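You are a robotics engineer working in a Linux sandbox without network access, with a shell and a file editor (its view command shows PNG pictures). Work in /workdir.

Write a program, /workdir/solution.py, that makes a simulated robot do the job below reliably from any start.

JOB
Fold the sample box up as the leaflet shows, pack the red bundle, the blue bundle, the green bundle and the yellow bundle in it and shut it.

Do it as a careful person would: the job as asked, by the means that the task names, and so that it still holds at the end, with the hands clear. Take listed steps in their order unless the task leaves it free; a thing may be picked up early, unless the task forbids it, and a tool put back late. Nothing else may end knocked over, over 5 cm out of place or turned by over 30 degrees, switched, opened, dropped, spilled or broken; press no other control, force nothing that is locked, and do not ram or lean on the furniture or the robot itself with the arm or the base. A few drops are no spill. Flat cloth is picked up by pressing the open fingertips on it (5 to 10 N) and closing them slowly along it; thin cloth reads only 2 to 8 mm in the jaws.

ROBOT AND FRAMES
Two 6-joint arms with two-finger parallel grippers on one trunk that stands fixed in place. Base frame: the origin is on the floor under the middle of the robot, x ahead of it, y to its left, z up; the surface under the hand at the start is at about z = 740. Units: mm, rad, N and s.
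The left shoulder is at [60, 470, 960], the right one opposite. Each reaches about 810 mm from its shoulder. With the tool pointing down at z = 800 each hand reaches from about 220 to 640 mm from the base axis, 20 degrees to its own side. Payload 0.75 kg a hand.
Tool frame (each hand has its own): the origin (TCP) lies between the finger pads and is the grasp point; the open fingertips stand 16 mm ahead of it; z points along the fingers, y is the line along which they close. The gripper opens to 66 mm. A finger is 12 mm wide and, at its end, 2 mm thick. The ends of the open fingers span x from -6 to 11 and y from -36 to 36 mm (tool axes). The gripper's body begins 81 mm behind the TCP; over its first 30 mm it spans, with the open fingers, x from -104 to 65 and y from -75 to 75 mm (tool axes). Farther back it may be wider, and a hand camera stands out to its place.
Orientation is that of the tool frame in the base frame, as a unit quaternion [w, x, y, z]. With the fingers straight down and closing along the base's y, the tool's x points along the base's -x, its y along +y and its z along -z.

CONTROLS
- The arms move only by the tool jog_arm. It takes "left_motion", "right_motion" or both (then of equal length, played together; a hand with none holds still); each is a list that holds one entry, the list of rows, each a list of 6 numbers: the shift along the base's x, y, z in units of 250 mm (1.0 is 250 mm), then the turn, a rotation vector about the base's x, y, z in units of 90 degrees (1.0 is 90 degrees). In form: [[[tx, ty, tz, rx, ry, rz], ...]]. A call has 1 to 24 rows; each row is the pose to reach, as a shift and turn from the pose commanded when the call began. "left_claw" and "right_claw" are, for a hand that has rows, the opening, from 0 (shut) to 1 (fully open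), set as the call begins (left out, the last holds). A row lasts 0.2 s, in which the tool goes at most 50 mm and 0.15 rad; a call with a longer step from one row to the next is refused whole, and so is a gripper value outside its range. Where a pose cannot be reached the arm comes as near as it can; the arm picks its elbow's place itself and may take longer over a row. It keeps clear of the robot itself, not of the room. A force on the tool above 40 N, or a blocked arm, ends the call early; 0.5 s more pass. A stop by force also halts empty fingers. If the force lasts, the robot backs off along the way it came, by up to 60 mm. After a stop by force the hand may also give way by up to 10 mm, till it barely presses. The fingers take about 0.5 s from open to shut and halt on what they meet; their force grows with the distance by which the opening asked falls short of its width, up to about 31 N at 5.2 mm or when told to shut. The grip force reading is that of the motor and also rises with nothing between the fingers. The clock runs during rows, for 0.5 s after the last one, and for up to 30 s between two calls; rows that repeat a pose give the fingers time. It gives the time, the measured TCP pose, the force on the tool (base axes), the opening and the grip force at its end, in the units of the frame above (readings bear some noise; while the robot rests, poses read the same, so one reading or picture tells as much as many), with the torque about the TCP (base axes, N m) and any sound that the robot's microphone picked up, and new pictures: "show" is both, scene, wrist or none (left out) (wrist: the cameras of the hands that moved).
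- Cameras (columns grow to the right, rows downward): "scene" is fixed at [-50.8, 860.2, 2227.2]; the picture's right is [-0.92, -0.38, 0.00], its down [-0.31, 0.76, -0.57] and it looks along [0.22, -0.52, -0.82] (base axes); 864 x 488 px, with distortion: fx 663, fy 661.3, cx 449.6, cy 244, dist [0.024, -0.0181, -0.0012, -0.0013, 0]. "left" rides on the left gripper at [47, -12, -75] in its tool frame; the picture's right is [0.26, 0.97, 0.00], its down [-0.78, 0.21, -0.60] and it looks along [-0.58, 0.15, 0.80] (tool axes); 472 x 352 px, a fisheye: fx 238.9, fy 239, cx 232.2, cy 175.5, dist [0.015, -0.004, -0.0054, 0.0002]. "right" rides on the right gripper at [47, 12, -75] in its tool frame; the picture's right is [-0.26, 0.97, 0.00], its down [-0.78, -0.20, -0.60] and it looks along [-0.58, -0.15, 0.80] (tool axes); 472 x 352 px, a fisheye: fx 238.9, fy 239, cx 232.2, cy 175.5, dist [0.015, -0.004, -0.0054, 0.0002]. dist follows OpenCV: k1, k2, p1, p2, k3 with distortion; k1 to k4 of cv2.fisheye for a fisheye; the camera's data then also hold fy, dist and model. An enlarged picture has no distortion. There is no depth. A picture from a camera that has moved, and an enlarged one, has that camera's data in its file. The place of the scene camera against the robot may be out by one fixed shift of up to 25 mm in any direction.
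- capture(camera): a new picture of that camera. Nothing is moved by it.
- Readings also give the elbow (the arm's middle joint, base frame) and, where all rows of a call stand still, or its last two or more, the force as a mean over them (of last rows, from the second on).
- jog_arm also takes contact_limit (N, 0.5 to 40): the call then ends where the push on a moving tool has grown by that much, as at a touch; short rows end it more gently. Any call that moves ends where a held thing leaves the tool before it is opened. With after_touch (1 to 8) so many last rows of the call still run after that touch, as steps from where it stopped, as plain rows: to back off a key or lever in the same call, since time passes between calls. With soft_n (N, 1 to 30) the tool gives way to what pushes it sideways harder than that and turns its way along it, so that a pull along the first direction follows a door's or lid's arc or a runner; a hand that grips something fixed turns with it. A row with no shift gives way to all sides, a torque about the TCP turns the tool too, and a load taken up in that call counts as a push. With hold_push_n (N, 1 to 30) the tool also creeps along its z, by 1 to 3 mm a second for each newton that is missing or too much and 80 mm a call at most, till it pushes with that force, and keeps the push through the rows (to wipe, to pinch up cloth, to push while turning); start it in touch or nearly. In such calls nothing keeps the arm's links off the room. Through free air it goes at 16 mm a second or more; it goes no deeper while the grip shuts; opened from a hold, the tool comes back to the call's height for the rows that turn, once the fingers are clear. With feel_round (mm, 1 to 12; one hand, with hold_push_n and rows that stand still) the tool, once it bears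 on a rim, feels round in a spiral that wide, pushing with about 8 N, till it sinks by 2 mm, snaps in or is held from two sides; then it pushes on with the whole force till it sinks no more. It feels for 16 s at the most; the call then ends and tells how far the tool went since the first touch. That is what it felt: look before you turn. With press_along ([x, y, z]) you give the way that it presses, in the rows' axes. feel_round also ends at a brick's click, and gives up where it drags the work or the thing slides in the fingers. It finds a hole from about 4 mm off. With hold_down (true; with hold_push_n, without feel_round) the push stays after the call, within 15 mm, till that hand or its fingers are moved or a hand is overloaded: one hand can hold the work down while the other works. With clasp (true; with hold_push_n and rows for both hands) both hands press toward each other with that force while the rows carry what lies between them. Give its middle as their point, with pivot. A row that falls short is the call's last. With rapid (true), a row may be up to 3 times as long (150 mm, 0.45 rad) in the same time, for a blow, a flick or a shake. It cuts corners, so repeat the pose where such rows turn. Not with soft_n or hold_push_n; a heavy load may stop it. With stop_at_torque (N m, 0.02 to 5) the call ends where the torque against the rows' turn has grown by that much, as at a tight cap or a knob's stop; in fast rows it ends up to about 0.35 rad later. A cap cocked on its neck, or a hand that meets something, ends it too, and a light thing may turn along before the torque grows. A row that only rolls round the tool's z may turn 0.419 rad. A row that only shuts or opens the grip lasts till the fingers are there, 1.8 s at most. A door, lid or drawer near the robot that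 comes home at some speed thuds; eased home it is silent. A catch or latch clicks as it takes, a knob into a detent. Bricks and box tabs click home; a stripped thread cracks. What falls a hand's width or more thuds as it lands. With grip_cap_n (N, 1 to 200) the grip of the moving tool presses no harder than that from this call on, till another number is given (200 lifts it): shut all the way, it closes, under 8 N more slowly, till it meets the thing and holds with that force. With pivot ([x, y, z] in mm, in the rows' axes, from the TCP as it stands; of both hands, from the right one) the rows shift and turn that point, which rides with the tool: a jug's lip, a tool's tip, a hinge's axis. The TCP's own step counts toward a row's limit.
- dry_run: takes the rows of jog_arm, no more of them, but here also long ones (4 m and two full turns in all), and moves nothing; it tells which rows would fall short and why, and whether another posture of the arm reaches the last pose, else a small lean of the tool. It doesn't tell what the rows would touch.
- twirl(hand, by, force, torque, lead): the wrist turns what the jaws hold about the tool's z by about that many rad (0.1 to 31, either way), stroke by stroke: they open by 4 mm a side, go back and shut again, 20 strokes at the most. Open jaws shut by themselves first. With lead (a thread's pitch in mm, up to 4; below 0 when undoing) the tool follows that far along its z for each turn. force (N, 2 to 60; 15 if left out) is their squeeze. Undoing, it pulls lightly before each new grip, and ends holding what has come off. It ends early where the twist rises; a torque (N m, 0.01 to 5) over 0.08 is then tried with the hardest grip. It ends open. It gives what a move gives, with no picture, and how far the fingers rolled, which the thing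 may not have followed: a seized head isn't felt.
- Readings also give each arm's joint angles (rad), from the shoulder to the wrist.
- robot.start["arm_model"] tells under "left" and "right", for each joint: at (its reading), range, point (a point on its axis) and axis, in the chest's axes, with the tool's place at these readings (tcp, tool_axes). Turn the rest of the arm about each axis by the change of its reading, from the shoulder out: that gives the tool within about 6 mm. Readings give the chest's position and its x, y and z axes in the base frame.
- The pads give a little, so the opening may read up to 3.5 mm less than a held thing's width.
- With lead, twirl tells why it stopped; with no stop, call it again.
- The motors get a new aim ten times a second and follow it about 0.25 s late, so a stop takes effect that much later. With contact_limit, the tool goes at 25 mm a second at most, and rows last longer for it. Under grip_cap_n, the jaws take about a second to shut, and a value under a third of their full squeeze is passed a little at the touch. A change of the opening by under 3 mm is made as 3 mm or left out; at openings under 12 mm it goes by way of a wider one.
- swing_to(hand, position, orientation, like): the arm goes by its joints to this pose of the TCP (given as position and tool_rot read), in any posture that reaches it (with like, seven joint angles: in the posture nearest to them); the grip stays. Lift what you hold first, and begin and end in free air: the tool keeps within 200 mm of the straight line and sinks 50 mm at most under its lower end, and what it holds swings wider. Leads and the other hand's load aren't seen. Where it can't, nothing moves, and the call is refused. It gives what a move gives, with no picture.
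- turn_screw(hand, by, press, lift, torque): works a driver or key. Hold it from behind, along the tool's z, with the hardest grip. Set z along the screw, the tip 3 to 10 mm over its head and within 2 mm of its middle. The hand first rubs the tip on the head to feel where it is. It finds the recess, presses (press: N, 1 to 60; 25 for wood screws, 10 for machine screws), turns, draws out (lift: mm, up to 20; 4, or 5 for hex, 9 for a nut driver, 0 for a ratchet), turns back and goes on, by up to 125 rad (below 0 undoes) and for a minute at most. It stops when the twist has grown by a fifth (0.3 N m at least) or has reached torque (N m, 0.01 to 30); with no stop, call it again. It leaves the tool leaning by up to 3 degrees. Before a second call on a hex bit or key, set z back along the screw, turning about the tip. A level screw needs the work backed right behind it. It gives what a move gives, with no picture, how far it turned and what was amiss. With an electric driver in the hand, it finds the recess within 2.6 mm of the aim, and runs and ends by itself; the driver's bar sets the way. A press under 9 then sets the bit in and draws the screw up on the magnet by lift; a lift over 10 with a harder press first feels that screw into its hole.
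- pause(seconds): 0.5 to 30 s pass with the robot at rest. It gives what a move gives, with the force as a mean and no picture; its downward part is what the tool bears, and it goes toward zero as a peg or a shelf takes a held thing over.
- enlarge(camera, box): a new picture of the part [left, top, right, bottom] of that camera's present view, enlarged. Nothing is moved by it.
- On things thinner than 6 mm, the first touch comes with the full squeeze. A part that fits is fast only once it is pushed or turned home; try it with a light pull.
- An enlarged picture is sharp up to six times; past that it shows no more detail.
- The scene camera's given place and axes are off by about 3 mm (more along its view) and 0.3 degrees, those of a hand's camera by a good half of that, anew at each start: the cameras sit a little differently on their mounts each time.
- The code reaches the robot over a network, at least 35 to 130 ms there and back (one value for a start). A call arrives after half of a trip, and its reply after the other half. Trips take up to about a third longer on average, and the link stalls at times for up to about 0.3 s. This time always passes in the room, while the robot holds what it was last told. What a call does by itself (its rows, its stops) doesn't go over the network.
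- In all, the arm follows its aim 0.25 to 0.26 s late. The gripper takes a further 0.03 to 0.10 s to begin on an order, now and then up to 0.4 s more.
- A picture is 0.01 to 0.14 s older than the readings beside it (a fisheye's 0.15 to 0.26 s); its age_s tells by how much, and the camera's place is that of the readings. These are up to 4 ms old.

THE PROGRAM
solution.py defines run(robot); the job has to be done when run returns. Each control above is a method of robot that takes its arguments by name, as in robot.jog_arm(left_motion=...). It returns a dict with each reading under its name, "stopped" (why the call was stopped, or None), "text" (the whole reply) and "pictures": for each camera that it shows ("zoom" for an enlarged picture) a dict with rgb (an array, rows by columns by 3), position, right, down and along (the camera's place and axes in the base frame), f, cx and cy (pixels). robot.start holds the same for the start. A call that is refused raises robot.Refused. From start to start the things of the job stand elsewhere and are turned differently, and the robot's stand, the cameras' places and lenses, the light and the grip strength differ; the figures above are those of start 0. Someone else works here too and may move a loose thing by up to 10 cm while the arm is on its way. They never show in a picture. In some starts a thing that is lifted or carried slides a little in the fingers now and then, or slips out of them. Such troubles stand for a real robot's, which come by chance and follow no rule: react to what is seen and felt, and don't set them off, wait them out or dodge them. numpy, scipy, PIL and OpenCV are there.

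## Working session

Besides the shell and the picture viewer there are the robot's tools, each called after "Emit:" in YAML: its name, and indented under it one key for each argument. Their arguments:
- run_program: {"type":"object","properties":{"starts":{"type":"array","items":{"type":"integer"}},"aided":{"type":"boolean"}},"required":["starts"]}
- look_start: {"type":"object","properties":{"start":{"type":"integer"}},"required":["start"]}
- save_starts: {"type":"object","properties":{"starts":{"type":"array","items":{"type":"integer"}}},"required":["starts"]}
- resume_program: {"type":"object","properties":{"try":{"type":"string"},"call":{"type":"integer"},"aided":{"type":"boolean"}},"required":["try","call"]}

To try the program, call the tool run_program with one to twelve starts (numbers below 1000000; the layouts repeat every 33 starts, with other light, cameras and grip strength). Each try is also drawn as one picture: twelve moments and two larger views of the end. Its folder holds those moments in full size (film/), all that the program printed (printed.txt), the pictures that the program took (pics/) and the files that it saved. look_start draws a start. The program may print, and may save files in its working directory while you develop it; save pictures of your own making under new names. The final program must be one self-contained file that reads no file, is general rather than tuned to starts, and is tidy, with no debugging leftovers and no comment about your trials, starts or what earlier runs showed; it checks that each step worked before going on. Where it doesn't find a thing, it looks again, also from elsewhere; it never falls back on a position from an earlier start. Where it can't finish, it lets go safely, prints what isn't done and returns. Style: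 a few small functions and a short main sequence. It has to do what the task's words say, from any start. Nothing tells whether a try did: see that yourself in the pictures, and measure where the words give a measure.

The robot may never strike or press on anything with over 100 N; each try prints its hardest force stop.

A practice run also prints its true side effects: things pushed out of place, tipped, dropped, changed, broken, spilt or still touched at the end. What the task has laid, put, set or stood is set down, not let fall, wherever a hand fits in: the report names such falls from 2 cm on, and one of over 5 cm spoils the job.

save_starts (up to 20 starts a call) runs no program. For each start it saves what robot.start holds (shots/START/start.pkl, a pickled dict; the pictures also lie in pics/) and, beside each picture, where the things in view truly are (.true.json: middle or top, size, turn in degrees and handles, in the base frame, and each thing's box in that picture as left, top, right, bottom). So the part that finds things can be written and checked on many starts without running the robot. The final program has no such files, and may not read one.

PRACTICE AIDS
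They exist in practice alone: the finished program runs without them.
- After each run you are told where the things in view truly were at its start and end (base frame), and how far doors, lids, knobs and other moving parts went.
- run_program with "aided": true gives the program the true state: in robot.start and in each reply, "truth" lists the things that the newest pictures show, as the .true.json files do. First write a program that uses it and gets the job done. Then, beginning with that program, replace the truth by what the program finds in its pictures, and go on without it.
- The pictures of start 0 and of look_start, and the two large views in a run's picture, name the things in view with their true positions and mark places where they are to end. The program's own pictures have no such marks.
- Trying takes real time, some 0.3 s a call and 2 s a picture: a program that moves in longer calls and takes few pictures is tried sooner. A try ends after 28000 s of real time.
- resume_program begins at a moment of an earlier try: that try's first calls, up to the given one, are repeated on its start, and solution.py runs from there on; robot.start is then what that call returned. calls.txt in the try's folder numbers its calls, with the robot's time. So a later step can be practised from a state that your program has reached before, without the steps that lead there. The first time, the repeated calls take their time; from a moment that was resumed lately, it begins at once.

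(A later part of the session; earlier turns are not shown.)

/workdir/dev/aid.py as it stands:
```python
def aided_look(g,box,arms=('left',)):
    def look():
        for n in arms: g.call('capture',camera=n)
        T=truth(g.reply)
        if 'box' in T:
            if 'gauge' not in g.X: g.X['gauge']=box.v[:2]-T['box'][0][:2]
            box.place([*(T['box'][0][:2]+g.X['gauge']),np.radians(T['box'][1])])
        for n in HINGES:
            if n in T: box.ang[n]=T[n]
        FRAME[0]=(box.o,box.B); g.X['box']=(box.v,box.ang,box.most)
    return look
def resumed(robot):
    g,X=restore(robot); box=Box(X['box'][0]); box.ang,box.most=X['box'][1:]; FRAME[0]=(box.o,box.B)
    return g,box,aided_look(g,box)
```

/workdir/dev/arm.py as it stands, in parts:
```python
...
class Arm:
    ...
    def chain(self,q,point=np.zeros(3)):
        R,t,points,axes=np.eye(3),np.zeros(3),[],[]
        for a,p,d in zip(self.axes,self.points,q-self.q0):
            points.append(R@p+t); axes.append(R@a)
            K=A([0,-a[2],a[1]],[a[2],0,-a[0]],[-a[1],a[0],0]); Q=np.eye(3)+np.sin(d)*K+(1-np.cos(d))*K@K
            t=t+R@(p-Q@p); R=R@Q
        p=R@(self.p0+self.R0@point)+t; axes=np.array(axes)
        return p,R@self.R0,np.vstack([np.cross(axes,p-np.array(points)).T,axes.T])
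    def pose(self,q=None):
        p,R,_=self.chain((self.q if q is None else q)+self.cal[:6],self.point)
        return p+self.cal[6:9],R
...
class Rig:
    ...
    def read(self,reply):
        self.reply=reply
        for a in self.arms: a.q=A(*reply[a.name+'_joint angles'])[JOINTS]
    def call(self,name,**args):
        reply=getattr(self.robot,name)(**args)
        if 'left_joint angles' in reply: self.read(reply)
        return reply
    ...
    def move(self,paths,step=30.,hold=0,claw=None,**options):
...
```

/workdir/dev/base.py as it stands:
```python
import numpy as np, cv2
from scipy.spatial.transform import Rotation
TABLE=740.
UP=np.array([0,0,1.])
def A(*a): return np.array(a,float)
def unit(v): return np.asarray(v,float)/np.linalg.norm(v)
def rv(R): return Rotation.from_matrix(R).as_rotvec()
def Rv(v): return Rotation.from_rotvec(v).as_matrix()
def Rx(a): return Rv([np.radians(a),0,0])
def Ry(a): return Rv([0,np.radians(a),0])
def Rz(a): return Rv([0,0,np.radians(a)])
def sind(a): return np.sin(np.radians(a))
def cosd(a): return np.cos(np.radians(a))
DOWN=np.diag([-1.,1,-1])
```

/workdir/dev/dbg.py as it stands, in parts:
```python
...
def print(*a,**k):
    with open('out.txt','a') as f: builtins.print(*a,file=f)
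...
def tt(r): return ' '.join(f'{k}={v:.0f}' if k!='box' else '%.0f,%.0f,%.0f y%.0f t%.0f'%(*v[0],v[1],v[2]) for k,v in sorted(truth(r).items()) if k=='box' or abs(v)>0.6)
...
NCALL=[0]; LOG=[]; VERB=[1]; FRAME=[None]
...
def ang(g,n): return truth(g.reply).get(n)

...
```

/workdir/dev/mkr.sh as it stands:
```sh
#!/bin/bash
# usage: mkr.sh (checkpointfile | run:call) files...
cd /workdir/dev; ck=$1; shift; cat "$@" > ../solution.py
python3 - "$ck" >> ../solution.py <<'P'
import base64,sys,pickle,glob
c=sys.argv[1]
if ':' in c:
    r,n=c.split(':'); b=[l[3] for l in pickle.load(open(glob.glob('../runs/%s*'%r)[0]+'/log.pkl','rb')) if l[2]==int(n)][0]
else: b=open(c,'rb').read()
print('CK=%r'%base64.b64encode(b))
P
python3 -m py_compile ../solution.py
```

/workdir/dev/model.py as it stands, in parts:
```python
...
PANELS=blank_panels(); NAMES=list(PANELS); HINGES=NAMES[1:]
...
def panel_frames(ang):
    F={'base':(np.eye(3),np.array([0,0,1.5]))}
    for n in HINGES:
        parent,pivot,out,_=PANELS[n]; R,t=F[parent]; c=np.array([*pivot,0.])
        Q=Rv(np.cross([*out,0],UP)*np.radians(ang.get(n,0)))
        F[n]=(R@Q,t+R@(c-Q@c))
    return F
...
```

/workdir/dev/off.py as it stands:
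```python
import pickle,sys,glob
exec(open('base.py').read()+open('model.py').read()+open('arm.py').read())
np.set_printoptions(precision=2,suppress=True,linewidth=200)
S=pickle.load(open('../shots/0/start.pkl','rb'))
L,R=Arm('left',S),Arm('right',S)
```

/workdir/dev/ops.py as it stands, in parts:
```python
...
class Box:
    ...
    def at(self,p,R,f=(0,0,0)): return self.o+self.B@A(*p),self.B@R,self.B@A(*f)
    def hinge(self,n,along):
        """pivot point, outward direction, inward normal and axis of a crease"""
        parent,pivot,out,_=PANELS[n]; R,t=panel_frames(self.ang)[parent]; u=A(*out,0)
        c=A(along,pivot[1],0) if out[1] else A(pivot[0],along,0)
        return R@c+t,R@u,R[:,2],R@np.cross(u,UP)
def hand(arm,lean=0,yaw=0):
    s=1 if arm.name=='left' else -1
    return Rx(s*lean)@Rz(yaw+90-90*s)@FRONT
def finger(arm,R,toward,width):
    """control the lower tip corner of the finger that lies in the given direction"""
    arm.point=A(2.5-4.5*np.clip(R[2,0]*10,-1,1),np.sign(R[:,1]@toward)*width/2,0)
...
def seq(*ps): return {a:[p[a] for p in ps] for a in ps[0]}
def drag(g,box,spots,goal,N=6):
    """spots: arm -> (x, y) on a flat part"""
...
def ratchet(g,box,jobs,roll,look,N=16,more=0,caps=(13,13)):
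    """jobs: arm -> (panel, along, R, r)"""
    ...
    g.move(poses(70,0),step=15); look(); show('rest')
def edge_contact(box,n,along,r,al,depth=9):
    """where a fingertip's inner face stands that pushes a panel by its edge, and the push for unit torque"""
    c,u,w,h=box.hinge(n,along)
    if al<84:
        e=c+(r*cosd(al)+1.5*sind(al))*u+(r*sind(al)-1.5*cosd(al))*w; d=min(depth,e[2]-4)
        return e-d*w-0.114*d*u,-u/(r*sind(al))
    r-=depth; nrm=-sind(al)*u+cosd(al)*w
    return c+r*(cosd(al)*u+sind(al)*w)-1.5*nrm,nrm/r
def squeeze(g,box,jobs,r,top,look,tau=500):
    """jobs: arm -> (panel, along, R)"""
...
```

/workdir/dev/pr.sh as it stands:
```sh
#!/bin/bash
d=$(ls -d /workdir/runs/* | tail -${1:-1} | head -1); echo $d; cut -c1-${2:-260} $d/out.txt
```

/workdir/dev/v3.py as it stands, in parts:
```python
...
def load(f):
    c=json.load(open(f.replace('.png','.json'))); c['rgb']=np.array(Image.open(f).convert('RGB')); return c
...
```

```bash
cd /workdir/dev; ./pr.sh 1 170
```

```text
/workdir/runs/032_start22
32 l -84.9,-67.0,69.0 e 0.6,-2.0,-1.0 F 12,-8,1 w66  r -82.1,267.2,68.9 e -1.0,2.2,-1.1 F 12,7,1 w58   | 378,84,742 y-179 t0
34 l -86.4,-67.3,2.2 e -0.9,-2.3,-0.3 F 9,-6,23 w65  r -82.6,268.1,1.9 e -1.5,3.1,-0.6 F 8,4,21 w57   | 378,84,742 y-179 t0
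35 l -90.8,-66.9,1.7 e -2.5,-1.9,-0.8 F 0,-1,21 w56  r -84.1,268.2,1.4 e -0.2,3.2,-1.1 F -6,-4,21 w45   | 381,84,742 y-179 t0
36 l -90.5,-67.5,1.3 e -2.1,-2.5,-1.2 F -10,7,15 w56  r -84.2,268.3,1.4 e -0.4,3.3,-1.1 F -8,-4,16 w45   | LS=1 LW=1 381,84,742 y-179 t0
37 l -90.2,-67.9,1.5 e -1.9,-2.9,-1.0 F -16,8,22 w56  r -84.5,268.3,1.2 e -0.6,3.3,-1.4 F -15,-6,22 w45   | LS=4 LW=3 381,84,742 y-179 t0
38 l -90.4,-67.4,1.6 e -2.1,-2.4,-0.9 F -18,7,23 w56  r -84.4,268.6,1.0 e -0.5,3.6,-1.5 F -15,-6,22 w45   | LS=7 LW=7 381,84,742 y-179 t0
39 l -89.8,-67.3,1.7 e -1.5,-2.3,-0.8 F -16,8,21 w56  r -84.1,268.0,0.9 e -0.2,2.9,-1.6 F -15,-6,21 w44   | LS=11 LW=10 381,84,742 y-179 t0
40 l -89.5,-67.6,1.7 e -1.1,-2.6,-0.8 F -15,7,23 w56  r -83.7,268.2,0.6 e 0.2,3.2,-1.9 F -16,-7,20 w44   | LS=14 LW=13 381,84,742 y-179 t0
41 l -90.4,-68.0,2.2 e -2.1,-3.0,-0.4 F -16,8,21 w55  r -84.2,268.2,0.4 e -0.3,3.1,-2.1 F -15,-7,22 w44   | LS=17 LW=17 381,84,742 y-179 t0
42 l -89.8,-67.8,1.7 e -1.5,-2.8,-0.8 F -15,8,21 w55  r -84.1,268.4,0.4 e -0.2,3.4,-2.1 F -15,-7,20 w44   | LS=21 LW=20 380,84,742 y-179 t0
43 l -89.4,-67.7,1.5 e -1.1,-2.6,-1.0 F -15,8,22 w55  r -83.8,267.6,0.8 e 0.1,2.6,-1.7 F -16,-8,20 w44   | LS=25 LW=24 380,84,742 y-179 t0
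44 l -85.3,-67.9,-4.2 e 4.3,-2.9,-6.8 F -12,9,17 w34  r -77.5,268.5,-5.6 e 9.0,3.5,-8.2 F -3,2,18 w22   | LS=18 LW=13 378,83,742 y-179 t0
46 l -82.9,-67.2,-1.0 e 6.7,-2.1,-3.5 F 12,-9,23 w32  r -77.4,267.7,-1.3 e 9.1,2.7,-3.8 F 15,9,28 w25   | LS=18 LW=13 377,83,742 y-178 t0
47 l -89.5,-66.1,10.9 e 0.1,-1.1,-3.1 F 2,-1,-6 w44  r -86.5,266.3,12.1 e -0.0,1.3,-1.9 F 1,0,-5 w37   | LS=18 LW=13 378,83,742 y-178 t0
48 l -89.5,-65.8,70.1 e 0.1,-0.7,0.1 F 15,-10,1 w44  r -86.9,266.5,68.7 e -0.5,1.5,-1.3 F 12,7,1 w37   | LS=18 LW=13 378,83,742 y-178 t0
wall 59 calls 49
```

```bash
cd /workdir/dev; python3 - <<'P'
s=open('ops.py').read()
a=s.index('STEPS=['); b=s.index('def edge_contact')
s=s[:a]+'''def ratchet(g,box,jobs,roll,look):
    """jobs: arm -> (panel, along, R, r)"""
    spot={}; press={a:13. for a in jobs}
    def poses(z,tilt,load=0,pull=0):
        out={}
        for a,(n,along,R,r) in jobs.items():
            c,u,_,h=box.hinge(n,along); p=spot.get(a,c-u*11); p=A(p[0],p[1],z)
            out[a]=box.at(p,Rv(h*(np.radians(tilt)-3.5/(r+14)))@R,-load*press[a]*UP-pull*u)
        return out
    def jaws(more): return {a:j[3]+more for a,j in jobs.items()}
    def pivot(w):
        for a,(n,along,R,r) in jobs.items():
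            finger(a,R,-box.hinge(n,along)[1],w[a]); spot[a]=(a.pose(a.goal)[0]-box.o)@box.B
    def widths(more): return {a:g.reply[a.name+'_gripper_width']+more for a in jobs}
    def show(tag): return str(tag)+' '+' '.join('%s w%.0f F%.0f a%s'%(j[0],widths(0)[a],g.reply[a.name+'_contact_force'][2],ang(g,j[0])) for a,j in jobs.items())+' | '
    pivot(jaws(16.7)); spot.clear()
    g.move(poses(70,0),claw=jaws(16.7),grip_cap_n=200,step=20); look()
    g.move(seq(poses(20,0),poses(8,0),poses(2.5,0),poses(2.5,0,1)),step=15)
    pivot(jaws(9))
    g.move(poses(2.5,0,1),claw=jaws(-14),grip_cap_n=13,hold=4); log=show('shut')
    for tilts in((1,1),(2,3),(5,8),(12,16,20),(24,28),(roll,)):
        for a in jobs: press[a]=np.clip(press[a]+0.6*(24.5-g.reply[a.name+'_contact_force'][2]),12,28)
        if tilts[0]>20: pivot(widths(3))
        g.move(seq(*[poses(2.5,t,1,min(t,3)) for t in tilts]))
        if tilts[0]>10: log+=show(tilts[-1])
    g.call('pause',seconds=3)
    g.move(poses(2.5,roll/2,.6))
    g.move(seq(poses(4,roll/2),poses(14,roll/2)),claw=widths(12))
    g.move(poses(70,0),step=15); look(); print(log+show('rest'))
    for j in jobs.values(): box.most[j[0]]=roll+2
'''+s[b:]
open('ops.py','w').write(s)
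P
cat > e12.py <<'P'
@guarded
def run(robot):
    g,box,look=resumed(robot); L,R=g.arms; VERB[0]=0; look()
    drag(g,box,{L:(0,-40),R:(0,250)},A(400,86,np.pi)); look(); print(box.v)
    ratchet(g,box,{L:('RS',-55,hand(L),49.3),R:('RW',245,hand(R),41)},40,look)
    for n in('RS','LS','RW','LW'): box.most[n]=42
    look(); print(box.ang,NCALL[0]); VERB[0]=1
    squeeze(g,box,{L:('LS',-35,hand(L,28)),R:('RS',35,hand(R,28))},49.3,160,look)
    look(); print(tt(g.reply))
P
./mkr.sh 032:49 base.py model.py fit0.py arm.py dbg.py cal0.py ops.py aid.py e12.py
```

```text
(no output)
```

Emit:
resume_program:
  try: "032_start22"
  call: 49
  aided: true

```text
start 22: the program ran to its end; ended at 117 s after 42 calls; force stops 0; side effects: none; picture: runs/033_start22/film.png
truly, at the start (base frame, mm): sample box middle [466.0, 52.0, 741.0], turned -178.0 degrees; bundle middle [358.0, 374.0, 752.0], turned 55.0 degrees; sample box inside top [466.0, 51.0, 743.0], turned -178.0 degrees; bundle middle [468.0, 373.0, 752.0], turned -111.0 degrees; bundle middle [384.0, -366.0, 752.0], turned 105.0 degrees; bundle middle [566.0, -363.0, 752.0], turned 108.0 degrees; sample box right lid wing middle [365.0, -183.0, 741.0], turned to 0.0 degrees (shut 90.0, open 0.0); sample box right back ear middle [350.0, -68.0, 741.0], turned to 0.0 degrees (shut 90.0, open 0.0); sample box right front ear middle [340.0, 165.0, 741.0], turned to -0.0 degrees (shut 90.0, open 0.0); sample box inner wall middle [458.0, 224.0, 741.0], turned to 0.0 degrees (shut 90.0, open 0.0); sample box wall top middle [460.0, 196.0, 741.0], turned to -0.0 degrees (shut 90.0, open 0.0); sample box front wall middle [461.0, 169.0, 741.0], turned to -0.0 degrees (shut 90.0, open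 0.0); sample box lid middle [476.0, -175.0, 741.0], turned to 0.0 degrees (shut 90.0, open 0.0); sample box back wall middle [471.0, -64.0, 741.0], turned to -0.0 degrees (shut 90.0, open 0.0); sample box right side middle [345.0, 47.0, 741.0], turned to 0.0 degrees (shut 90.0, open 0.0); sample box lid flap middle [480.0, -281.0, 741.0], turned to 0.0 degrees (shut 90.0, open 0.0)
truly, at the end (base frame, mm): sample box middle [388.0, 90.0, 742.0], turned -169.0 degrees; bundle middle [358.0, 374.0, 752.0], turned 55.0 degrees; sample box inside top [389.0, 89.0, 743.0], turned -169.0 degrees; bundle middle [468.0, 373.0, 752.0], turned -111.0 degrees; bundle middle [384.0, -366.0, 752.0], turned 105.0 degrees; bundle middle [566.0, -363.0, 752.0], turned 108.0 degrees; sample box right side middle [293.0, 72.0, 766.0], turned to 87.8 degrees (shut 90.0, open 0.0); sample box left side middle [495.0, 111.0, 763.0], turned to 61.1 degrees (shut 90.0, open 0.0); sample box right back ear middle [304.0, -42.0, 766.0], turned to -21.6 degrees (shut 90.0, open 0.0); sample box left front ear middle [473.0, 226.0, 763.0], turned to -0.0 degrees (shut 90.0, open 0.0); sample box left back ear middle [516.0, -3.0, 763.0], turned to 0.0 degrees (shut 90.0, open 0.0); sample box back wall middle [410.0, -24.0, 741.0], turned to -0.0 degrees (shut 90.0, open 0.0); sample box front wall middle [367.0, 205.0, 742.0], turned to 0.0 degrees (shut 90.0, open 0.0); sample box wall top middle [361.0, 232.0, 742.0], turned to -0.0 degrees (shut 90.0, open 0.0); sample box inner wall middle [356.0, 259.0, 742.0], turned to 0.0 degrees (shut 90.0, open 0.0); sample box right lid wing middle [323.0, -157.0, 746.0], turned to 13.9 degrees (shut 90.0, open 0.0)
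truly, parts that move: sample box right lid wing turns from 90 (shut) to 0 (open) degrees: 0 at the start, 0 to 40.3 on the way, 13.9 at the end; sample box right back ear turns from 90 (shut) to 0 (open) degrees: 0 at the start, -45.5 to 0 on the way, -21.6 at the end; sample box right front ear turns from 90 (shut) to 0 (open) degrees: -0 at the start, -45.1 to -0 on the way, -21.5 at the end; sample box inner wall turns from 90 (shut) to 0 (open) degrees: 0 at the start, 0 to 0 on the way, 0 at the end; sample box wall top turns from 90 (shut) to 0 (open) degrees: -0 at the start, -0 to -0 on the way, -0 at the end; sample box front wall turns from 90 (shut) to 0 (open) degrees: -0 at the start, -0 to 0.2 on the way, 0 at the end; sample box lid turns from 90 (shut) to 0 (open) degrees: 0 at the start, -0.1 to 0 on the way, -0 at the end; sample box back wall turns from 90 (shut) to 0 (open) degrees: -0 at the start, -0 to 0.2 on the way, -0 at the end
```

```bash
cd /workdir/dev; ./pr.sh 1 230
```

```text
/workdir/runs/033_start22
[402.8  86.6  -3.1]
shut RS w53 F25 a0.0 RW w46 F29 a0.1 | 20 RS w52 F27 a22.3 RW w45 F23 a23.3 | 28 RS w51 F24 a31.1 RW w44 F25 a32.5 | 40 RS w45 F23 a39.7 RW w38 F20 a40.3 | rest RS w52 F-4 a16.7 RW w45 F-4 a13.9 | 
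{'FW': 0.1, 'WT': -0.0, 'IW': -0.0, 'BW': -0.0, 'LD': 0.0, 'FL': 0.1, 'RS': 16.7, 'RF': 0.0, 'RB': 0.0, 'RW': 13.9, 'LS': 17.6, 'LF': 0.0, 'LB': 0.0, 'LW': 12.8} 71
72 l -151.0,-36.3,75.4 e -0.1,-1.3,-0.6 F 11,-6,2 w40  r 150.1,34.4,74.8 e -1.1,-0.6,-0.5 F 5,8,3 w40   | LS=18 RS=17 408,91,742 y-178 t0
74 l -148.6,-38.3,4.0 e -4.7,-3.3,-1.9 F -16,7,-4 w40  r 146.3,32.8,7.9 e 2.2,-2.2,2.7 F 6,7,6 w40   | LS=17 RS=14 RW=14 412,93,741 y-179 t0
75 l -139.9,-38.4,15.1 e -0.1,-3.4,0.9 F -22,1,-1 w42  r 140.3,34.9,10.8 e 0.2,-0.1,-2.7 F 13,6,-5 w42   | LS=30 RS=19 RW=14 409,92,741 y-179 t0
76 l -120.2,-24.0,22.1 e 15.0,11.0,0.5 F -15,-0,1 w41  T 7.3,6.1,-5.6  r 118.2,33.3,31.4 e -17.4,-1.7,10.3 F 10,0,-2 w42  T -10.3,-2.2,-1.4   | LS=72 RS=52 RW=14 416,90,742 y180 t0
77 l -98.0,-9.6,17.5 e 31.5,25.4,-10.7 F -16,7,-2 w41  T 1.4,3.9,-6.0  r 91.0,47.2,33.0 e -39.0,12.2,5.2 F 7,1,-3 w41  T -2.1,-0.4,-0.5   | LS=87 RS=103 RW=14 407,78,742 y-179 t0
78 l -106.9,-24.7,22.8 e 15.8,10.3,-10.9 F -14,7,-6 w40  T 0.8,-0.2,-0.3  r 112.3,38.7,35.8 e -10.8,3.7,2.5 F 5,7,-1 w40  T 0.1,0.4,-0.4   | LS=68 RS=77 RW=14 403,90,748 y-177 t2
79 l -114.3,-33.3,36.4 e 0.7,1.7,-1.4 F -14,8,-6 w40  T -0.6,0.3,-2.3  r 116.1,36.5,32.5 e 0.6,1.5,-5.1 F 7,10,4 w40  T 0.8,0.5,2.9   | LS=59 RS=69 RW=14 408,96,756 y-175 t6
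80 l -111.6,-36.8,41.8 e -4.9,-1.8,1.2 F -14,7,-6 w40  T 0.1,0.2,-1.3  r 116.9,33.6,36.6 e 9.8,-1.4,-3.8 F 9,11,3 w41  T -0.6,0.2,0.8   | LS=60 RS=70 RW=14 405,100,761 y-175 t6
81 l -99.2,-35.5,44.6 e -0.4,-0.5,2.8 F -15,5,-5 w40  T 1.6,1.6,1.9  r 97.2,32.5,43.8 e -2.0,-2.5,2.1 F 11,12,1 w41  T -2.0,-0.7,3.7   | LS=78 RS=93 RW=14 406,99,761 y-176 t5
82 l -91.4,-40.2,37.5 e 0.3,-5.2,-4.1 F -16,6,-5 w40  T 1.6,2.6,-1.2  r 99.8,33.9,36.1 e 7.8,-1.1,-5.4 F 13,12,2 w41  T -1.6,2.1,6.2   | LS=78 RS=98 RW=14 400,100,753 y-174 t5
83 l -87.0,-41.4,35.0 e -2.3,-6.4,-5.1 F -18,5,-5 w40  T 1.1,4.1,-2.5  r 93.5,36.9,33.0 e 8.6,1.9,-7.1 F 14,12,3 w41  T -0.1,5.3,6.7   | LS=81 RS=107 RW=14 399,99,751 y-172 t5
84 l -85.1,-42.8,35.8 e -7.0,-7.8,-1.6 F -17,3,-4 w41  T 0.5,6.0,-2.9  r 87.3,35.6,31.4 e 9.0,0.6,-6.0 F 15,14,3 w41  T -1.3,3.1,6.2   | LS=83 RS=121 398,100,751 y-172 t5
85 l -78.0,-42.1,31.1 e -5.9,-7.1,-2.5 F -17,3,-5 w41  T 2.4,4.7,-1.5  r 83.8,31.5,30.9 e 11.6,-3.5,-2.8 F 14,12,6 w41  T -2.4,2.4,3.4   | LS=87 RB=-1 RF=-1 RS=136 391,99,748 y-172 t4
86 l -73.9,-44.2,26.0 e -7.2,-9.2,-2.7 F -17,2,-6 w41  T 2.9,4.8,0.1  r 80.4,30.1,29.7 e 13.6,-4.9,0.9 F 16,14,12 w42  T -4.3,0.4,-6.3   | LS=92 RB=-4 RF=-4 RS=139 390,99,746 y-171 t3
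87 l -72.4,-45.3,22.3 e -10.0,-10.3,-0.7 F -10,-3,1 w41  T 4.2,4.3,-0.6  r 77.2,29.2,26.8 e 14.8,-5.8,3.7 F 18,17,17 w42  T -8.9,-6.4,-16.6   | LS=100 RB=-9 RF=-9 RS=142 390,100,744 y-171 t1
88 l -73.2,-45.4,20.3 e -14.0,-10.4,3.6 F -7,-6,5 w41  T 4.1,5.2,-0.9  r 72.6,26.3,24.7 e 13.5,-8.7,8.0 F 18,17,25 w43  T -11.7,-9.9,-22.6   | LS=104 RB=-18 RF=-18 RS=146 391,102,741 y-171 t0
LS=106 RB=-46 RF=-45 RS=154 392,102,741 y-171 t0
90 l -114.4,-34.1,95.3 e 0.6,0.9,-4.4 F 2,-1,-6 w40  r 116.0,35.9,97.0 e 0.5,0.9,-2.5 F -1,0,-6 w40   | LS=61 RB=-22 RF=-22 RS=88 RW=14 388,90,742 y-169 t0
LS=61 RB=-22 RF=-22 RS=88 RW=14 388,90,742 y-169 t0
wall 99 calls 91
```

```bash
cd /workdir/dev; cat > k1.py <<'P'
exec(open('off.py').read())
rows={0:[],1:[]}
for f in sorted(glob.glob('../runs/03[0-3]*/log.pkl'))+glob.glob('../runs/029*/log.pkl'):
    for name,r,n,b in pickle.load(open(f,'rb')):
        if name!='jog_arm' or r['stopped']: continue
        d=pickle.loads(b)
        for i,a in enumerate((L,R)):
            vars(a).update(d['arms'][a.name]); p,Rm,J=a.chain(a.q,A(0,0,-16))
            W=np.r_[r[a.name+'_contact_force'],r[a.name+'_wrist_torque']]
            tau=-(J[:3].T@W[:3]/1000+J[3:].T@W[3:]); p,Rm,J=a.chain(a.q); lever=J[2]+np.cross(J[3:].T,-130*Rm[:,2])[:,2]
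            rows[i].append(np.c_[tau,a.sent-a.q,lever/1000])
for i in(0,1):
    D=np.array(rows[i]); print(len(D))
    for j in range(6):
        X=np.c_[D[:,j,1],D[:,j,2],np.ones(len(D))]; k=np.linalg.lstsq(X,D[:,j,0],rcond=None)[0]
        print(j,'K %.0f sag %.1f c %.2f rms %.2f of %.2f'%(k[0],-k[1]/k[0]*1000,k[2],(X@k-D[:,j,0]).std(),D[:,j,0].std()))
P
python3 k1.py
```

```text
268
0 K 80 sag -0.0 c -0.09 rms 0.48 of 1.32
1 K 198 sag -6.9 c 4.81 rms 2.28 of 5.06
2 K 240 sag 21.9 c 0.73 rms 1.37 of 3.79
3 K 30 sag 442.2 c 0.10 rms 0.31 of 0.41
4 K 49 sag 1036.7 c -0.04 rms 1.89 of 2.11
5 K 10 sag 41285.1 c 0.02 rms 0.10 of 0.12
268
0 K 69 sag -0.0 c -0.11 rms 0.49 of 1.16
1 K 210 sag -25.8 c 6.44 rms 2.15 of 4.80
2 K 187 sag 8.2 c 0.89 rms 2.11 of 3.84
3 K 1 sag 15692.0 c 0.07 rms 0.34 of 0.38
4 K 32 sag 607.8 c -0.30 rms 1.80 of 1.89
5 K 0 sag 1958491.1 c -0.00 rms 0.09 of 0.09
```

```bash
cd /workdir/dev; python3 - <<'P'
s=open('ops.py').read()
a=s.index('def edge_contact')
s=s[:a]+'''def panel_axes(ang,n,along):
    """point on the crease, direction away from it and inner normal of a panel"""
    _,pivot,out,_=PANELS[n]; R,t=panel_frames(ang)[n]
    return R@(A(along,pivot[1],0) if out[1] else A(pivot[0],along,0))+t,R@A(*out,0),R[:,2]
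def edge_contact(ang,n,along,r,depth=9):
    """where a fingertip's inner face stands that pushes a panel by its edge, and the push for unit torque"""
    c,d,w=panel_axes(ang,n,along)
    if w[2]<0.11: return c+(r-depth)*d-1.5*w,w/(r-depth)
    e=c+r*d-1.5*w; u=unit(d*[1,1,0]); depth=min(depth,e[2]-4)
    return e-depth*UP-0.114*depth*u,-u/(r*max(d[2],0.5))
def hold(g,box,arm,x,y,R,width=50,N=13):
    arm.point=A(2.5,0,0); arm.point[0]-=4.5*np.clip(R[2,0]*10,-1,1)
    g.move({arm:[box.at((x,y,80),R),box.at((x,y,15),R)]},claw={arm:width},grip_cap_n=200,step=25)
    g.move({arm:[box.at((x,y,3),R),box.at((x,y,3),R,(0,0,-N))]},step=10)
def rise(g,*arms,z=90):
    paths={}
    for a in arms:
        p,R=a.pose(a.goal); paths[a]=[(p,R),(A(p[0],p[1],TABLE+z),R)]
    g.move(paths,step=20)
def fold(g,box,arm,contact,R,start,top,torque,stride=16,wait=3):
    """push a panel round its crease; contact(angle) gives the finger's place and the push for unit torque"""
    angles=np.arange(start-4,top+25,1.); places=np.array([contact(a)[0] for a in angles])
    p,f=contact(start); back=-8*unit(f)
    g.move({arm:[box.at(p+back+UP*60,R),box.at(p+back,R)]},step=15)
    now=start; tau=torque; log=''
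    for i in range(22):
        aim=min(now+stride,top); p,f=contact(aim)
        g.move({arm:box.at(p,R,f*tau*min(1,(i+1)/2))},step=8)
        here=(arm.pose()[0]-box.o)@box.B; now=max(start,angles[np.linalg.norm(places-here,axis=1).argmin()])
        if i: tau=np.clip(tau+0.2*((p-here)@unit(f))/np.linalg.norm(f),0,4*torque)
        log+='%d:%d t%d; '%(aim,now,tau)
        if now>top-4: break
    g.call('pause',seconds=wait); print(log,tt(g.reply))
    g.move({arm:[box.at(contact(a)[0],R,contact(a)[1]*tau*l) for a,l in zip(np.linspace(now,now*0.45,8),np.linspace(1,-1,8).clip(0))]},step=12)
    return now
def fold_edge(g,box,arm,n,along,r,R,top,torque=200):
    share={'WT':0.5,'IW':0.5} if n=='IW' else {n:1}
    contact=lambda a:edge_contact({**box.ang,**{k:a*s for k,s in share.items()}},n,along,r)
    finger(arm,R,A(*PANELS[n][2],0),40); start=sum(box.ang[k] for k in share)
    g.move({arm:box.at(contact(start)[0]+UP*80,R)},claw={arm:40},grip_cap_n=200,step=25)
    fold(g,box,arm,contact,R,start,top,torque); rise(g,arm,z=100)
'''
open('ops.py','w').write(s)
P
cat > e12.py <<'P'
@guarded
def run(robot):
    g,box,look=resumed(robot); L,R=g.arms; VERB[0]=0; look()
    ratchet(g,box,{L:('IW',0,hand(L,0,90),46.8),R:('FL',0,hand(R,0,-90),40.7)},40,look); print(NCALL[0])
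    for n,x in(('LS',35),('RS',-35)):
        P,H=(L,R) if n=='LS' else (R,L)
        hold(g,box,H,x,0,hand(H,28)); fold_edge(g,box,P,n,0,49.3,hand(P,28),140); rise(g,H,z=100); look(); print(tt(g.reply),NCALL[0])
    for n,x in(('LW',30),('RW',-30)):
        P,H=(R,L) if n=='LW' else (L,R)
        hold(g,box,H,x,240,hand(H,28)); fold_edge(g,box,P,n,240,41,hand(P,28),160); rise(g,H,z=100); look(); print(tt(g.reply),NCALL[0])
P
./mkr.sh 033:71 base.py model.py fit0.py arm.py dbg.py cal0.py ops.py aid.py e12.py
```

```text
(no output)
```

Emit:
resume_program:
  try: "033_start22"
  call: 71
  aided: true

```text
start 22: the program ran to its end; ended at 228 s after 98 calls; force stops 2, the hardest at 40 N; side effects: none; picture: runs/034_start22/film.png
truly, at the start (base frame, mm): sample box middle [466.0, 52.0, 741.0], turned -178.0 degrees; bundle middle [358.0, 374.0, 752.0], turned 55.0 degrees; sample box inside top [466.0, 51.0, 743.0], turned -178.0 degrees; bundle middle [468.0, 373.0, 752.0], turned -111.0 degrees; bundle middle [384.0, -366.0, 752.0], turned 105.0 degrees; bundle middle [566.0, -363.0, 752.0], turned 108.0 degrees; sample box right lid wing middle [365.0, -183.0, 741.0], turned to 0.0 degrees (shut 90.0, open 0.0); sample box right back ear middle [350.0, -68.0, 741.0], turned to 0.0 degrees (shut 90.0, open 0.0); sample box right front ear middle [340.0, 165.0, 741.0], turned to -0.0 degrees (shut 90.0, open 0.0); sample box inner wall middle [458.0, 224.0, 741.0], turned to 0.0 degrees (shut 90.0, open 0.0); sample box wall top middle [460.0, 196.0, 741.0], turned to -0.0 degrees (shut 90.0, open 0.0); sample box front wall middle [461.0, 169.0, 741.0], turned to -0.0 degrees (shut 90.0, open 0.0); sample box lid middle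 [476.0, -175.0, 741.0], turned to 0.0 degrees (shut 90.0, open 0.0); sample box back wall middle [471.0, -64.0, 741.0], turned to -0.0 degrees (shut 90.0, open 0.0); sample box right side middle [345.0, 47.0, 741.0], turned to 0.0 degrees (shut 90.0, open 0.0); sample box lid flap middle [480.0, -281.0, 741.0], turned to 0.0 degrees (shut 90.0, open 0.0)
truly, at the end (base frame, mm): sample box middle [433.0, 89.0, 742.0], turned -179.0 degrees; bundle middle [358.0, 374.0, 752.0], turned 55.0 degrees; sample box inside top [433.0, 87.0, 743.0], turned -179.0 degrees; bundle middle [468.0, 373.0, 752.0], turned -111.0 degrees; bundle middle [384.0, -366.0, 752.0], turned 105.0 degrees; bundle middle [566.0, -363.0, 752.0], turned 108.0 degrees; sample box left back ear middle [535.0, -25.0, 766.0], turned to -0.7 degrees (shut 90.0, open 0.0); sample box right back ear middle [314.0, -29.0, 748.0], turned to 0.0 degrees (shut 90.0, open 0.0); sample box back wall middle [434.0, -27.0, 742.0], turned to -0.0 degrees (shut 90.0, open 0.0); sample box right side middle [312.0, 87.0, 748.0], turned to 15.9 degrees (shut 90.0, open 0.0); sample box left side middle [533.0, 91.0, 766.0], turned to 80.4 degrees (shut 90.0, open 0.0); sample box left lid wing middle [547.0, -139.0, 746.0], turned to 12.8 degrees (shut 90.0, open 0.0); sample box lid middle [436.0, -138.0, 741.0], turned to 0.0 degrees (shut 90.0, open 0.0); sample box right lid wing middle [326.0, -143.0, 746.0], turned to 13.9 degrees (shut 90.0, open 0.0); sample box front wall middle [431.0, 205.0, 742.0], turned to 0.1 degrees (shut 90.0, open 0.0); sample box right front ear middle [310.0, 205.0, 748.0], turned to 0.0 degrees (shut 90.0, open 0.0)
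truly, parts that move: sample box right lid wing turns from 90 (shut) to 0 (open) degrees: 0 at the start, 0 to 40.3 on the way, 13.9 at the end; sample box right back ear turns from 90 (shut) to 0 (open) degrees: 0 at the start, 0 to 0 on the way, 0 at the end; sample box right front ear turns from 90 (shut) to 0 (open) degrees: -0 at the start, -0 to -0 on the way, 0 at the end; sample box inner wall turns from 90 (shut) to 0 (open) degrees: 0 at the start, 0 to 37.9 on the way, 16.9 at the end; sample box wall top turns from 90 (shut) to 0 (open) degrees: -0 at the start, -0.7 to 2.4 on the way, -0.7 at the end; sample box front wall turns from 90 (shut) to 0 (open) degrees: -0 at the start, -0.2 to 0.2 on the way, 0.1 at the end; sample box lid turns from 90 (shut) to 0 (open) degrees: 0 at the start, 0 to 0 on the way, 0 at the end; sample box back wall turns from 90 (shut) to 0 (open) degrees: -0 at the start, -0 to 0.1 on the way, -0 at the end
```

```bash
cd /workdir/dev; ./pr.sh 1 400
```

```text
/workdir/runs/034_start22
shut IW w53 F25 a0.1 FL w45 F22 a0.0 | 20 IW w44 F22 a17.2 FL w44 F24 a23.0 | 28 IW w44 F28 a25.0 FL w43 F24 a31.7 | 40 IW w44 F24 a37.1 FL w39 F23 a41.7 | rest IW w53 F-3 a16.9 FL w50 F-4 a19.7 | 
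87
33:32 t200; 48:47 t205; 63:63 t209; 79:79 t208; 95:98 t194; 114:121 t154; 137:129 t195; 140:130 t246; 140:130 t296; 140:129 t352; 140:132 t394; 140:133 t431; 140:133 t465; 140:136 t485;  IW=17 LB=-5 LF=-5 LS=137 RS=17 WT=-1 408,92,741 y-178 t0
IW=17 LB=-1 LF=-1 LS=80 RS=17 WT=-1 408,92,741 y-178 t0 110
   STOP stopped in row 3 (right hand): the force on the tool passed its limit at 40 N (the readings are from after the stop) (hand on the other arm); the commanded pose is now the measured one []
32:59 t200; 75:111 t0; 127:126 t6; 140:131 t61; 140:131 t113; 140:132 t157; 140:134 t189; 140:135 t213; 140:137 t226;  IW=17 LB=-1 LF=-1 LS=80 RS=16 WT=-1 433,89,742 y-179 t0
IW=17 LB=-1 LF=-1 LS=80 RS=16 WT=-1 433,89,742 y-179 t0 128
   MISS left 241.3 [ 408.  -153.9  820. ]
   MISS left 255.6 [ 408.  -153.9  755. ]
   STOP stopped in row 8 (left hand): the force on the tool passed its limit at 40 N (the readings are from after the stop) (hand on the other arm); the commanded pose is now the measured one ['row 7 (row 7: the arm would meet the other arm; short by 8.0 mm and 0.0 rad)']
   MISS left 129.1 [ 408.  -153.9  743. ]
   MISS left 129.1 [ 408.  -153.9  743. ]
   STOP None ['row 8 (row 8: the arm would meet the other arm; short by 12.0 mm and 0.0 rad)']
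   STOP None ['row 4 (row 4: the arm would meet the other arm; short by 22.0 mm and 0.0 rad)']
   STOP None ['row 1 (row 1: the arm would meet the other arm; short by 16.0 mm and 0.0 rad)']
   STOP None ['row 1 (row 1: the arm would meet the other arm; short by 10.0 mm and 0.0 rad)']
28:156 t200;  LB=-1 LS=80 LW=13 RS=16 RW=14 433,89,742 y-179 t0
   STOP None ['row 1 (row 1: the arm would meet the other arm; short by 14.0 mm and 0.0 rad)']
   STOP None ['row 2 (row 2: the arm would meet the other arm; short by 26.0 mm and 0.017 rad)']
   STOP None ['row 2 (row 2: the arm would meet the other arm; short by 17.0 mm and 0.017 rad)']
LB=-1 LS=80 LW=13 RS=16 RW=14 433,89,742 y-179 t0 138
   STOP None ['row 1 (row 1: the arm would meet the other arm; short by 29.0 mm and 0.017 rad)']
   STOP None ['row 1 (row 1: the arm would meet the other arm; short by 12.0 mm and 0.017 rad)']
   STOP None ['row 1 (row 1: the arm would meet the other arm; short by 25.0 mm and 0.017 rad)']
   MISS left 10.5 [ 298.4 -155.8  744. ]
   STOP None ['row 1 (row 1: the arm would meet the other arm; short by 17.0 mm and 0.0 rad)']
   MISS left 26.5 [ 310.6 -155.6  751.6]
   STOP None ['row 1 (row 1: the arm would meet the other arm; short by 9.0 mm and 0.0 rad)']
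   MISS left 110.7 [ 375.4 -154.4  753.9]
   STOP None ['row 1 (row 1: the arm would meet the other arm; short by 13.0 mm and 0.017 rad)']
   MISS left 110.7 [ 375.4 -154.4  753.9]
   STOP None ['row 1 (row 1: the arm would meet the other arm; short by 12.0 mm and 0.017 rad)']
   MISS left 110.7 [ 375.4 -154.4  753.9]
   STOP None ['row 1 (row 1: the arm would meet the other arm; short by 13.0 mm and 0.017 rad)']
   MISS left 110.7 [ 375.4 -154.4  753.9]
   STOP None ['row 1 (row 1: the arm would meet the other arm; short by 13.0 mm and 0.017 rad)']
   MISS left 110.7 [ 375.4 -154.4  753.9]
   STOP None ['row 1 (row 1: the arm would meet the other arm; short by 14.0 mm and 0.017 rad)']
   MISS left 110.7 [ 375.4 -154.4  753.9]
   STOP None ['row 1 (row 1: the arm would meet the other arm; short by 12.0 mm and 0.017 rad)']
   MISS left 110.7 [ 375.4 -154.4  753.9]
   STOP None ['row 1 (row 1: the arm would meet the other arm; short by 13.0 mm and 0.017 rad)']
   MISS left 110.7 [ 375.4 -154.4  753.9]
   STOP None ['row 1 (row 1: the arm would meet the other arm; short by 13.0 mm and 0.017 rad)']
   MISS left 110.7 [ 375.4 -154.4  753.9]
   STOP None ['row 1 (row 1: the arm would meet the other arm; short by 14.0 mm and 0.017 rad)']
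   MISS left 110.7 [ 375.4 -154.4  753.9]
   STOP None ['row 1 (row 1: the arm would meet the other arm; short by 13.0 mm and 0.017 rad)']
   MISS left 110.7 [ 375.4 -154.4  753.9]
   STOP None ['row 1 (row 1: the arm would meet the other arm; short by 13.0 mm and 0.017 rad)']
   MISS left 110.7 [ 375.4 -154.4  753.9]
   STOP None ['row 1 (row 1: the arm would meet the other arm; short by 14.0 mm and 0.017 rad)']
   MISS left 110.7 [ 375.4 -154.4  753.9]
   STOP None ['row 1 (row 1: the arm would meet the other arm; short by 12.0 mm and 0.017 rad)']
   MISS left 110.7 [ 375.4 -154.4  753.9]
   STOP None ['row 1 (row 1: the arm would meet the other arm; short by 12.0 mm and 0.017 rad)']
   MISS left 110.7 [ 375.4 -154.4  753.9]
   STOP None ['row 1 (row 1: the arm would meet the other arm; short by 13.0 mm and 0.017 rad)']
   MISS left 110.7 [ 375.4 -154.4  753.9]
   STOP None ['row 1 (row 1: the arm would meet the other arm; short by 12.0 mm and 0.017 rad)']
   MISS left 110.7 [ 375.4 -154.4  753.9]
   STOP None ['row 1 (row 1: the arm would meet the other arm; short by 14.0 mm and 0.017 rad)']
   MISS left 110.7 [ 375.4 -154.4  753.9]
   STOP None ['row 1 (row 1: the arm would meet the other arm; short by 12.0 mm and 0.017 rad)']
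   MISS left 110.7 [ 375.4 -154.4  753.9]
   STOP None ['row 1 (row 1: the arm would meet the other arm; short by 14.0 mm and 0.017 rad)']
   MISS left 110.7 [ 375.4 -154.4  753.9]
   STOP None ['row 1 (row 1: the arm would meet the other arm; short by 13.0 mm and 0.017 rad)']
   MISS left 110.7 [ 375.4 -154.4  753.9]
   STOP None ['row 1 (row 1: the arm would meet the other arm; short by 13.0 mm and 0.017 rad)']
29:149 t200; 160:149 t440; 160:149 t681; 160:149 t800; 160:149 t800; 160:149 t800; 160:149 t800; 160:149 t800; 160:149 t800; 160:149 t800; 160:149 t800; 160:149 t800; 160:149 t800; 160:149 t800; 160:149 t800; 160:149 t800; 160:149 t800; 160:149 t800; 160:149 t800; 160:149 t800; 160:149 t800; 160:149 t800;  LB=-1 LS=80 LW=13 RW=14 WT=-1 433,89,742 y-179 t0
   MISS left 105.4 [ 372.8 -154.5  758.8]
   MISS left 99.1 [ 368.7 -154.6  764. ]
   MISS left 93.8 [ 363.6 -154.6  768.2]
   MISS left 91.6 [ 357.8 -154.7  771.2]
   MISS left 95.0 [ 351.5 -154.9  773. ]
   MISS left 78.1 [ 344.9 -155.   773.5]
   MISS left 53.2 [ 337.8 -155.1  772.5]
   MISS left 55.4 [ 329.8 -155.2  769.8]
   STOP None ['row 1 (row 1: the arm would meet the other arm; short by 16.0 mm and 0.017 rad)']
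   STOP None ['row 2 (row 2: the arm would meet the other arm; short by 25.0 mm and 0.017 rad)']
LB=-1 LS=80 LW=13 RW=14 WT=-1 433,89,742 y-179 t0 169
wall 173 calls 169
```

```bash
cd /workdir; ls; ls dev; wc -l dev/*.py | tail -50; cat dev/mk.sh dev/mkr.sh dev/pr.sh 2>/dev/null
```

```text
__pycache__
dev
pics
runs
shots
solution.py
start0
aid.py
arm.py
base.py
cal0.py
dbg.py
e1.py
e10.py
e11.py
e12.py
e2.py
e3.py
e4.py
e5.py
e6.py
e7.py
e8.py
e9.py
fit0.py
k1.py
kin.py
lib0.py
mk.sh
mkr.sh
model.py
o1.py
off.py
ops.py
pr.sh
prs.sh
v1.py
v2.py
v3.py
viz.py
   14 dev/aid.py
   99 dev/arm.py
   14 dev/base.py
   27 dev/cal0.py
   54 dev/dbg.py
   18 dev/e1.py
   38 dev/e10.py
   12 dev/e11.py
   10 dev/e12.py
   27 dev/e2.py
   19 dev/e3.py
   15 dev/e4.py
   15 dev/e5.py
   27 dev/e6.py
   26 dev/e7.py
   30 dev/e8.py
   12 dev/e9.py
   38 dev/fit0.py
   16 dev/k1.py
   24 dev/kin.py
   81 dev/lib0.py
   75 dev/model.py
   12 dev/o1.py
    5 dev/off.py
  102 dev/ops.py
   18 dev/v1.py
   13 dev/v2.py
   16 dev/v3.py
   22 dev/viz.py
  879 total
#!/bin/bash
cd /workdir/dev; cat "$@" > ../solution.py; python3 -m py_compile ../solution.py
#!/bin/bash
# usage: mkr.sh (checkpointfile | run:call) files...
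cd /workdir/dev; ck=$1; shift; cat "$@" > ../solution.py
python3 - "$ck" >> ../solution.py <<'P'
import base64,sys,pickle,glob
c=sys.argv[1]
if ':' in c:
    r,n=c.split(':'); b=[l[3] for l in pickle.load(open(glob.glob('../runs/%s*'%r)[0]+'/log.pkl','rb')) if l[2]==int(n)][0]
else: b=open(c,'rb').read()
print('CK=%r'%base64.b64encode(b))
P
python3 -m py_compile ../solution.py
#!/bin/bash
d=$(ls -d /workdir/runs/* | tail -${1:-1} | head -1); echo $d; cut -c1-${2:-260} $d/out.txt
```

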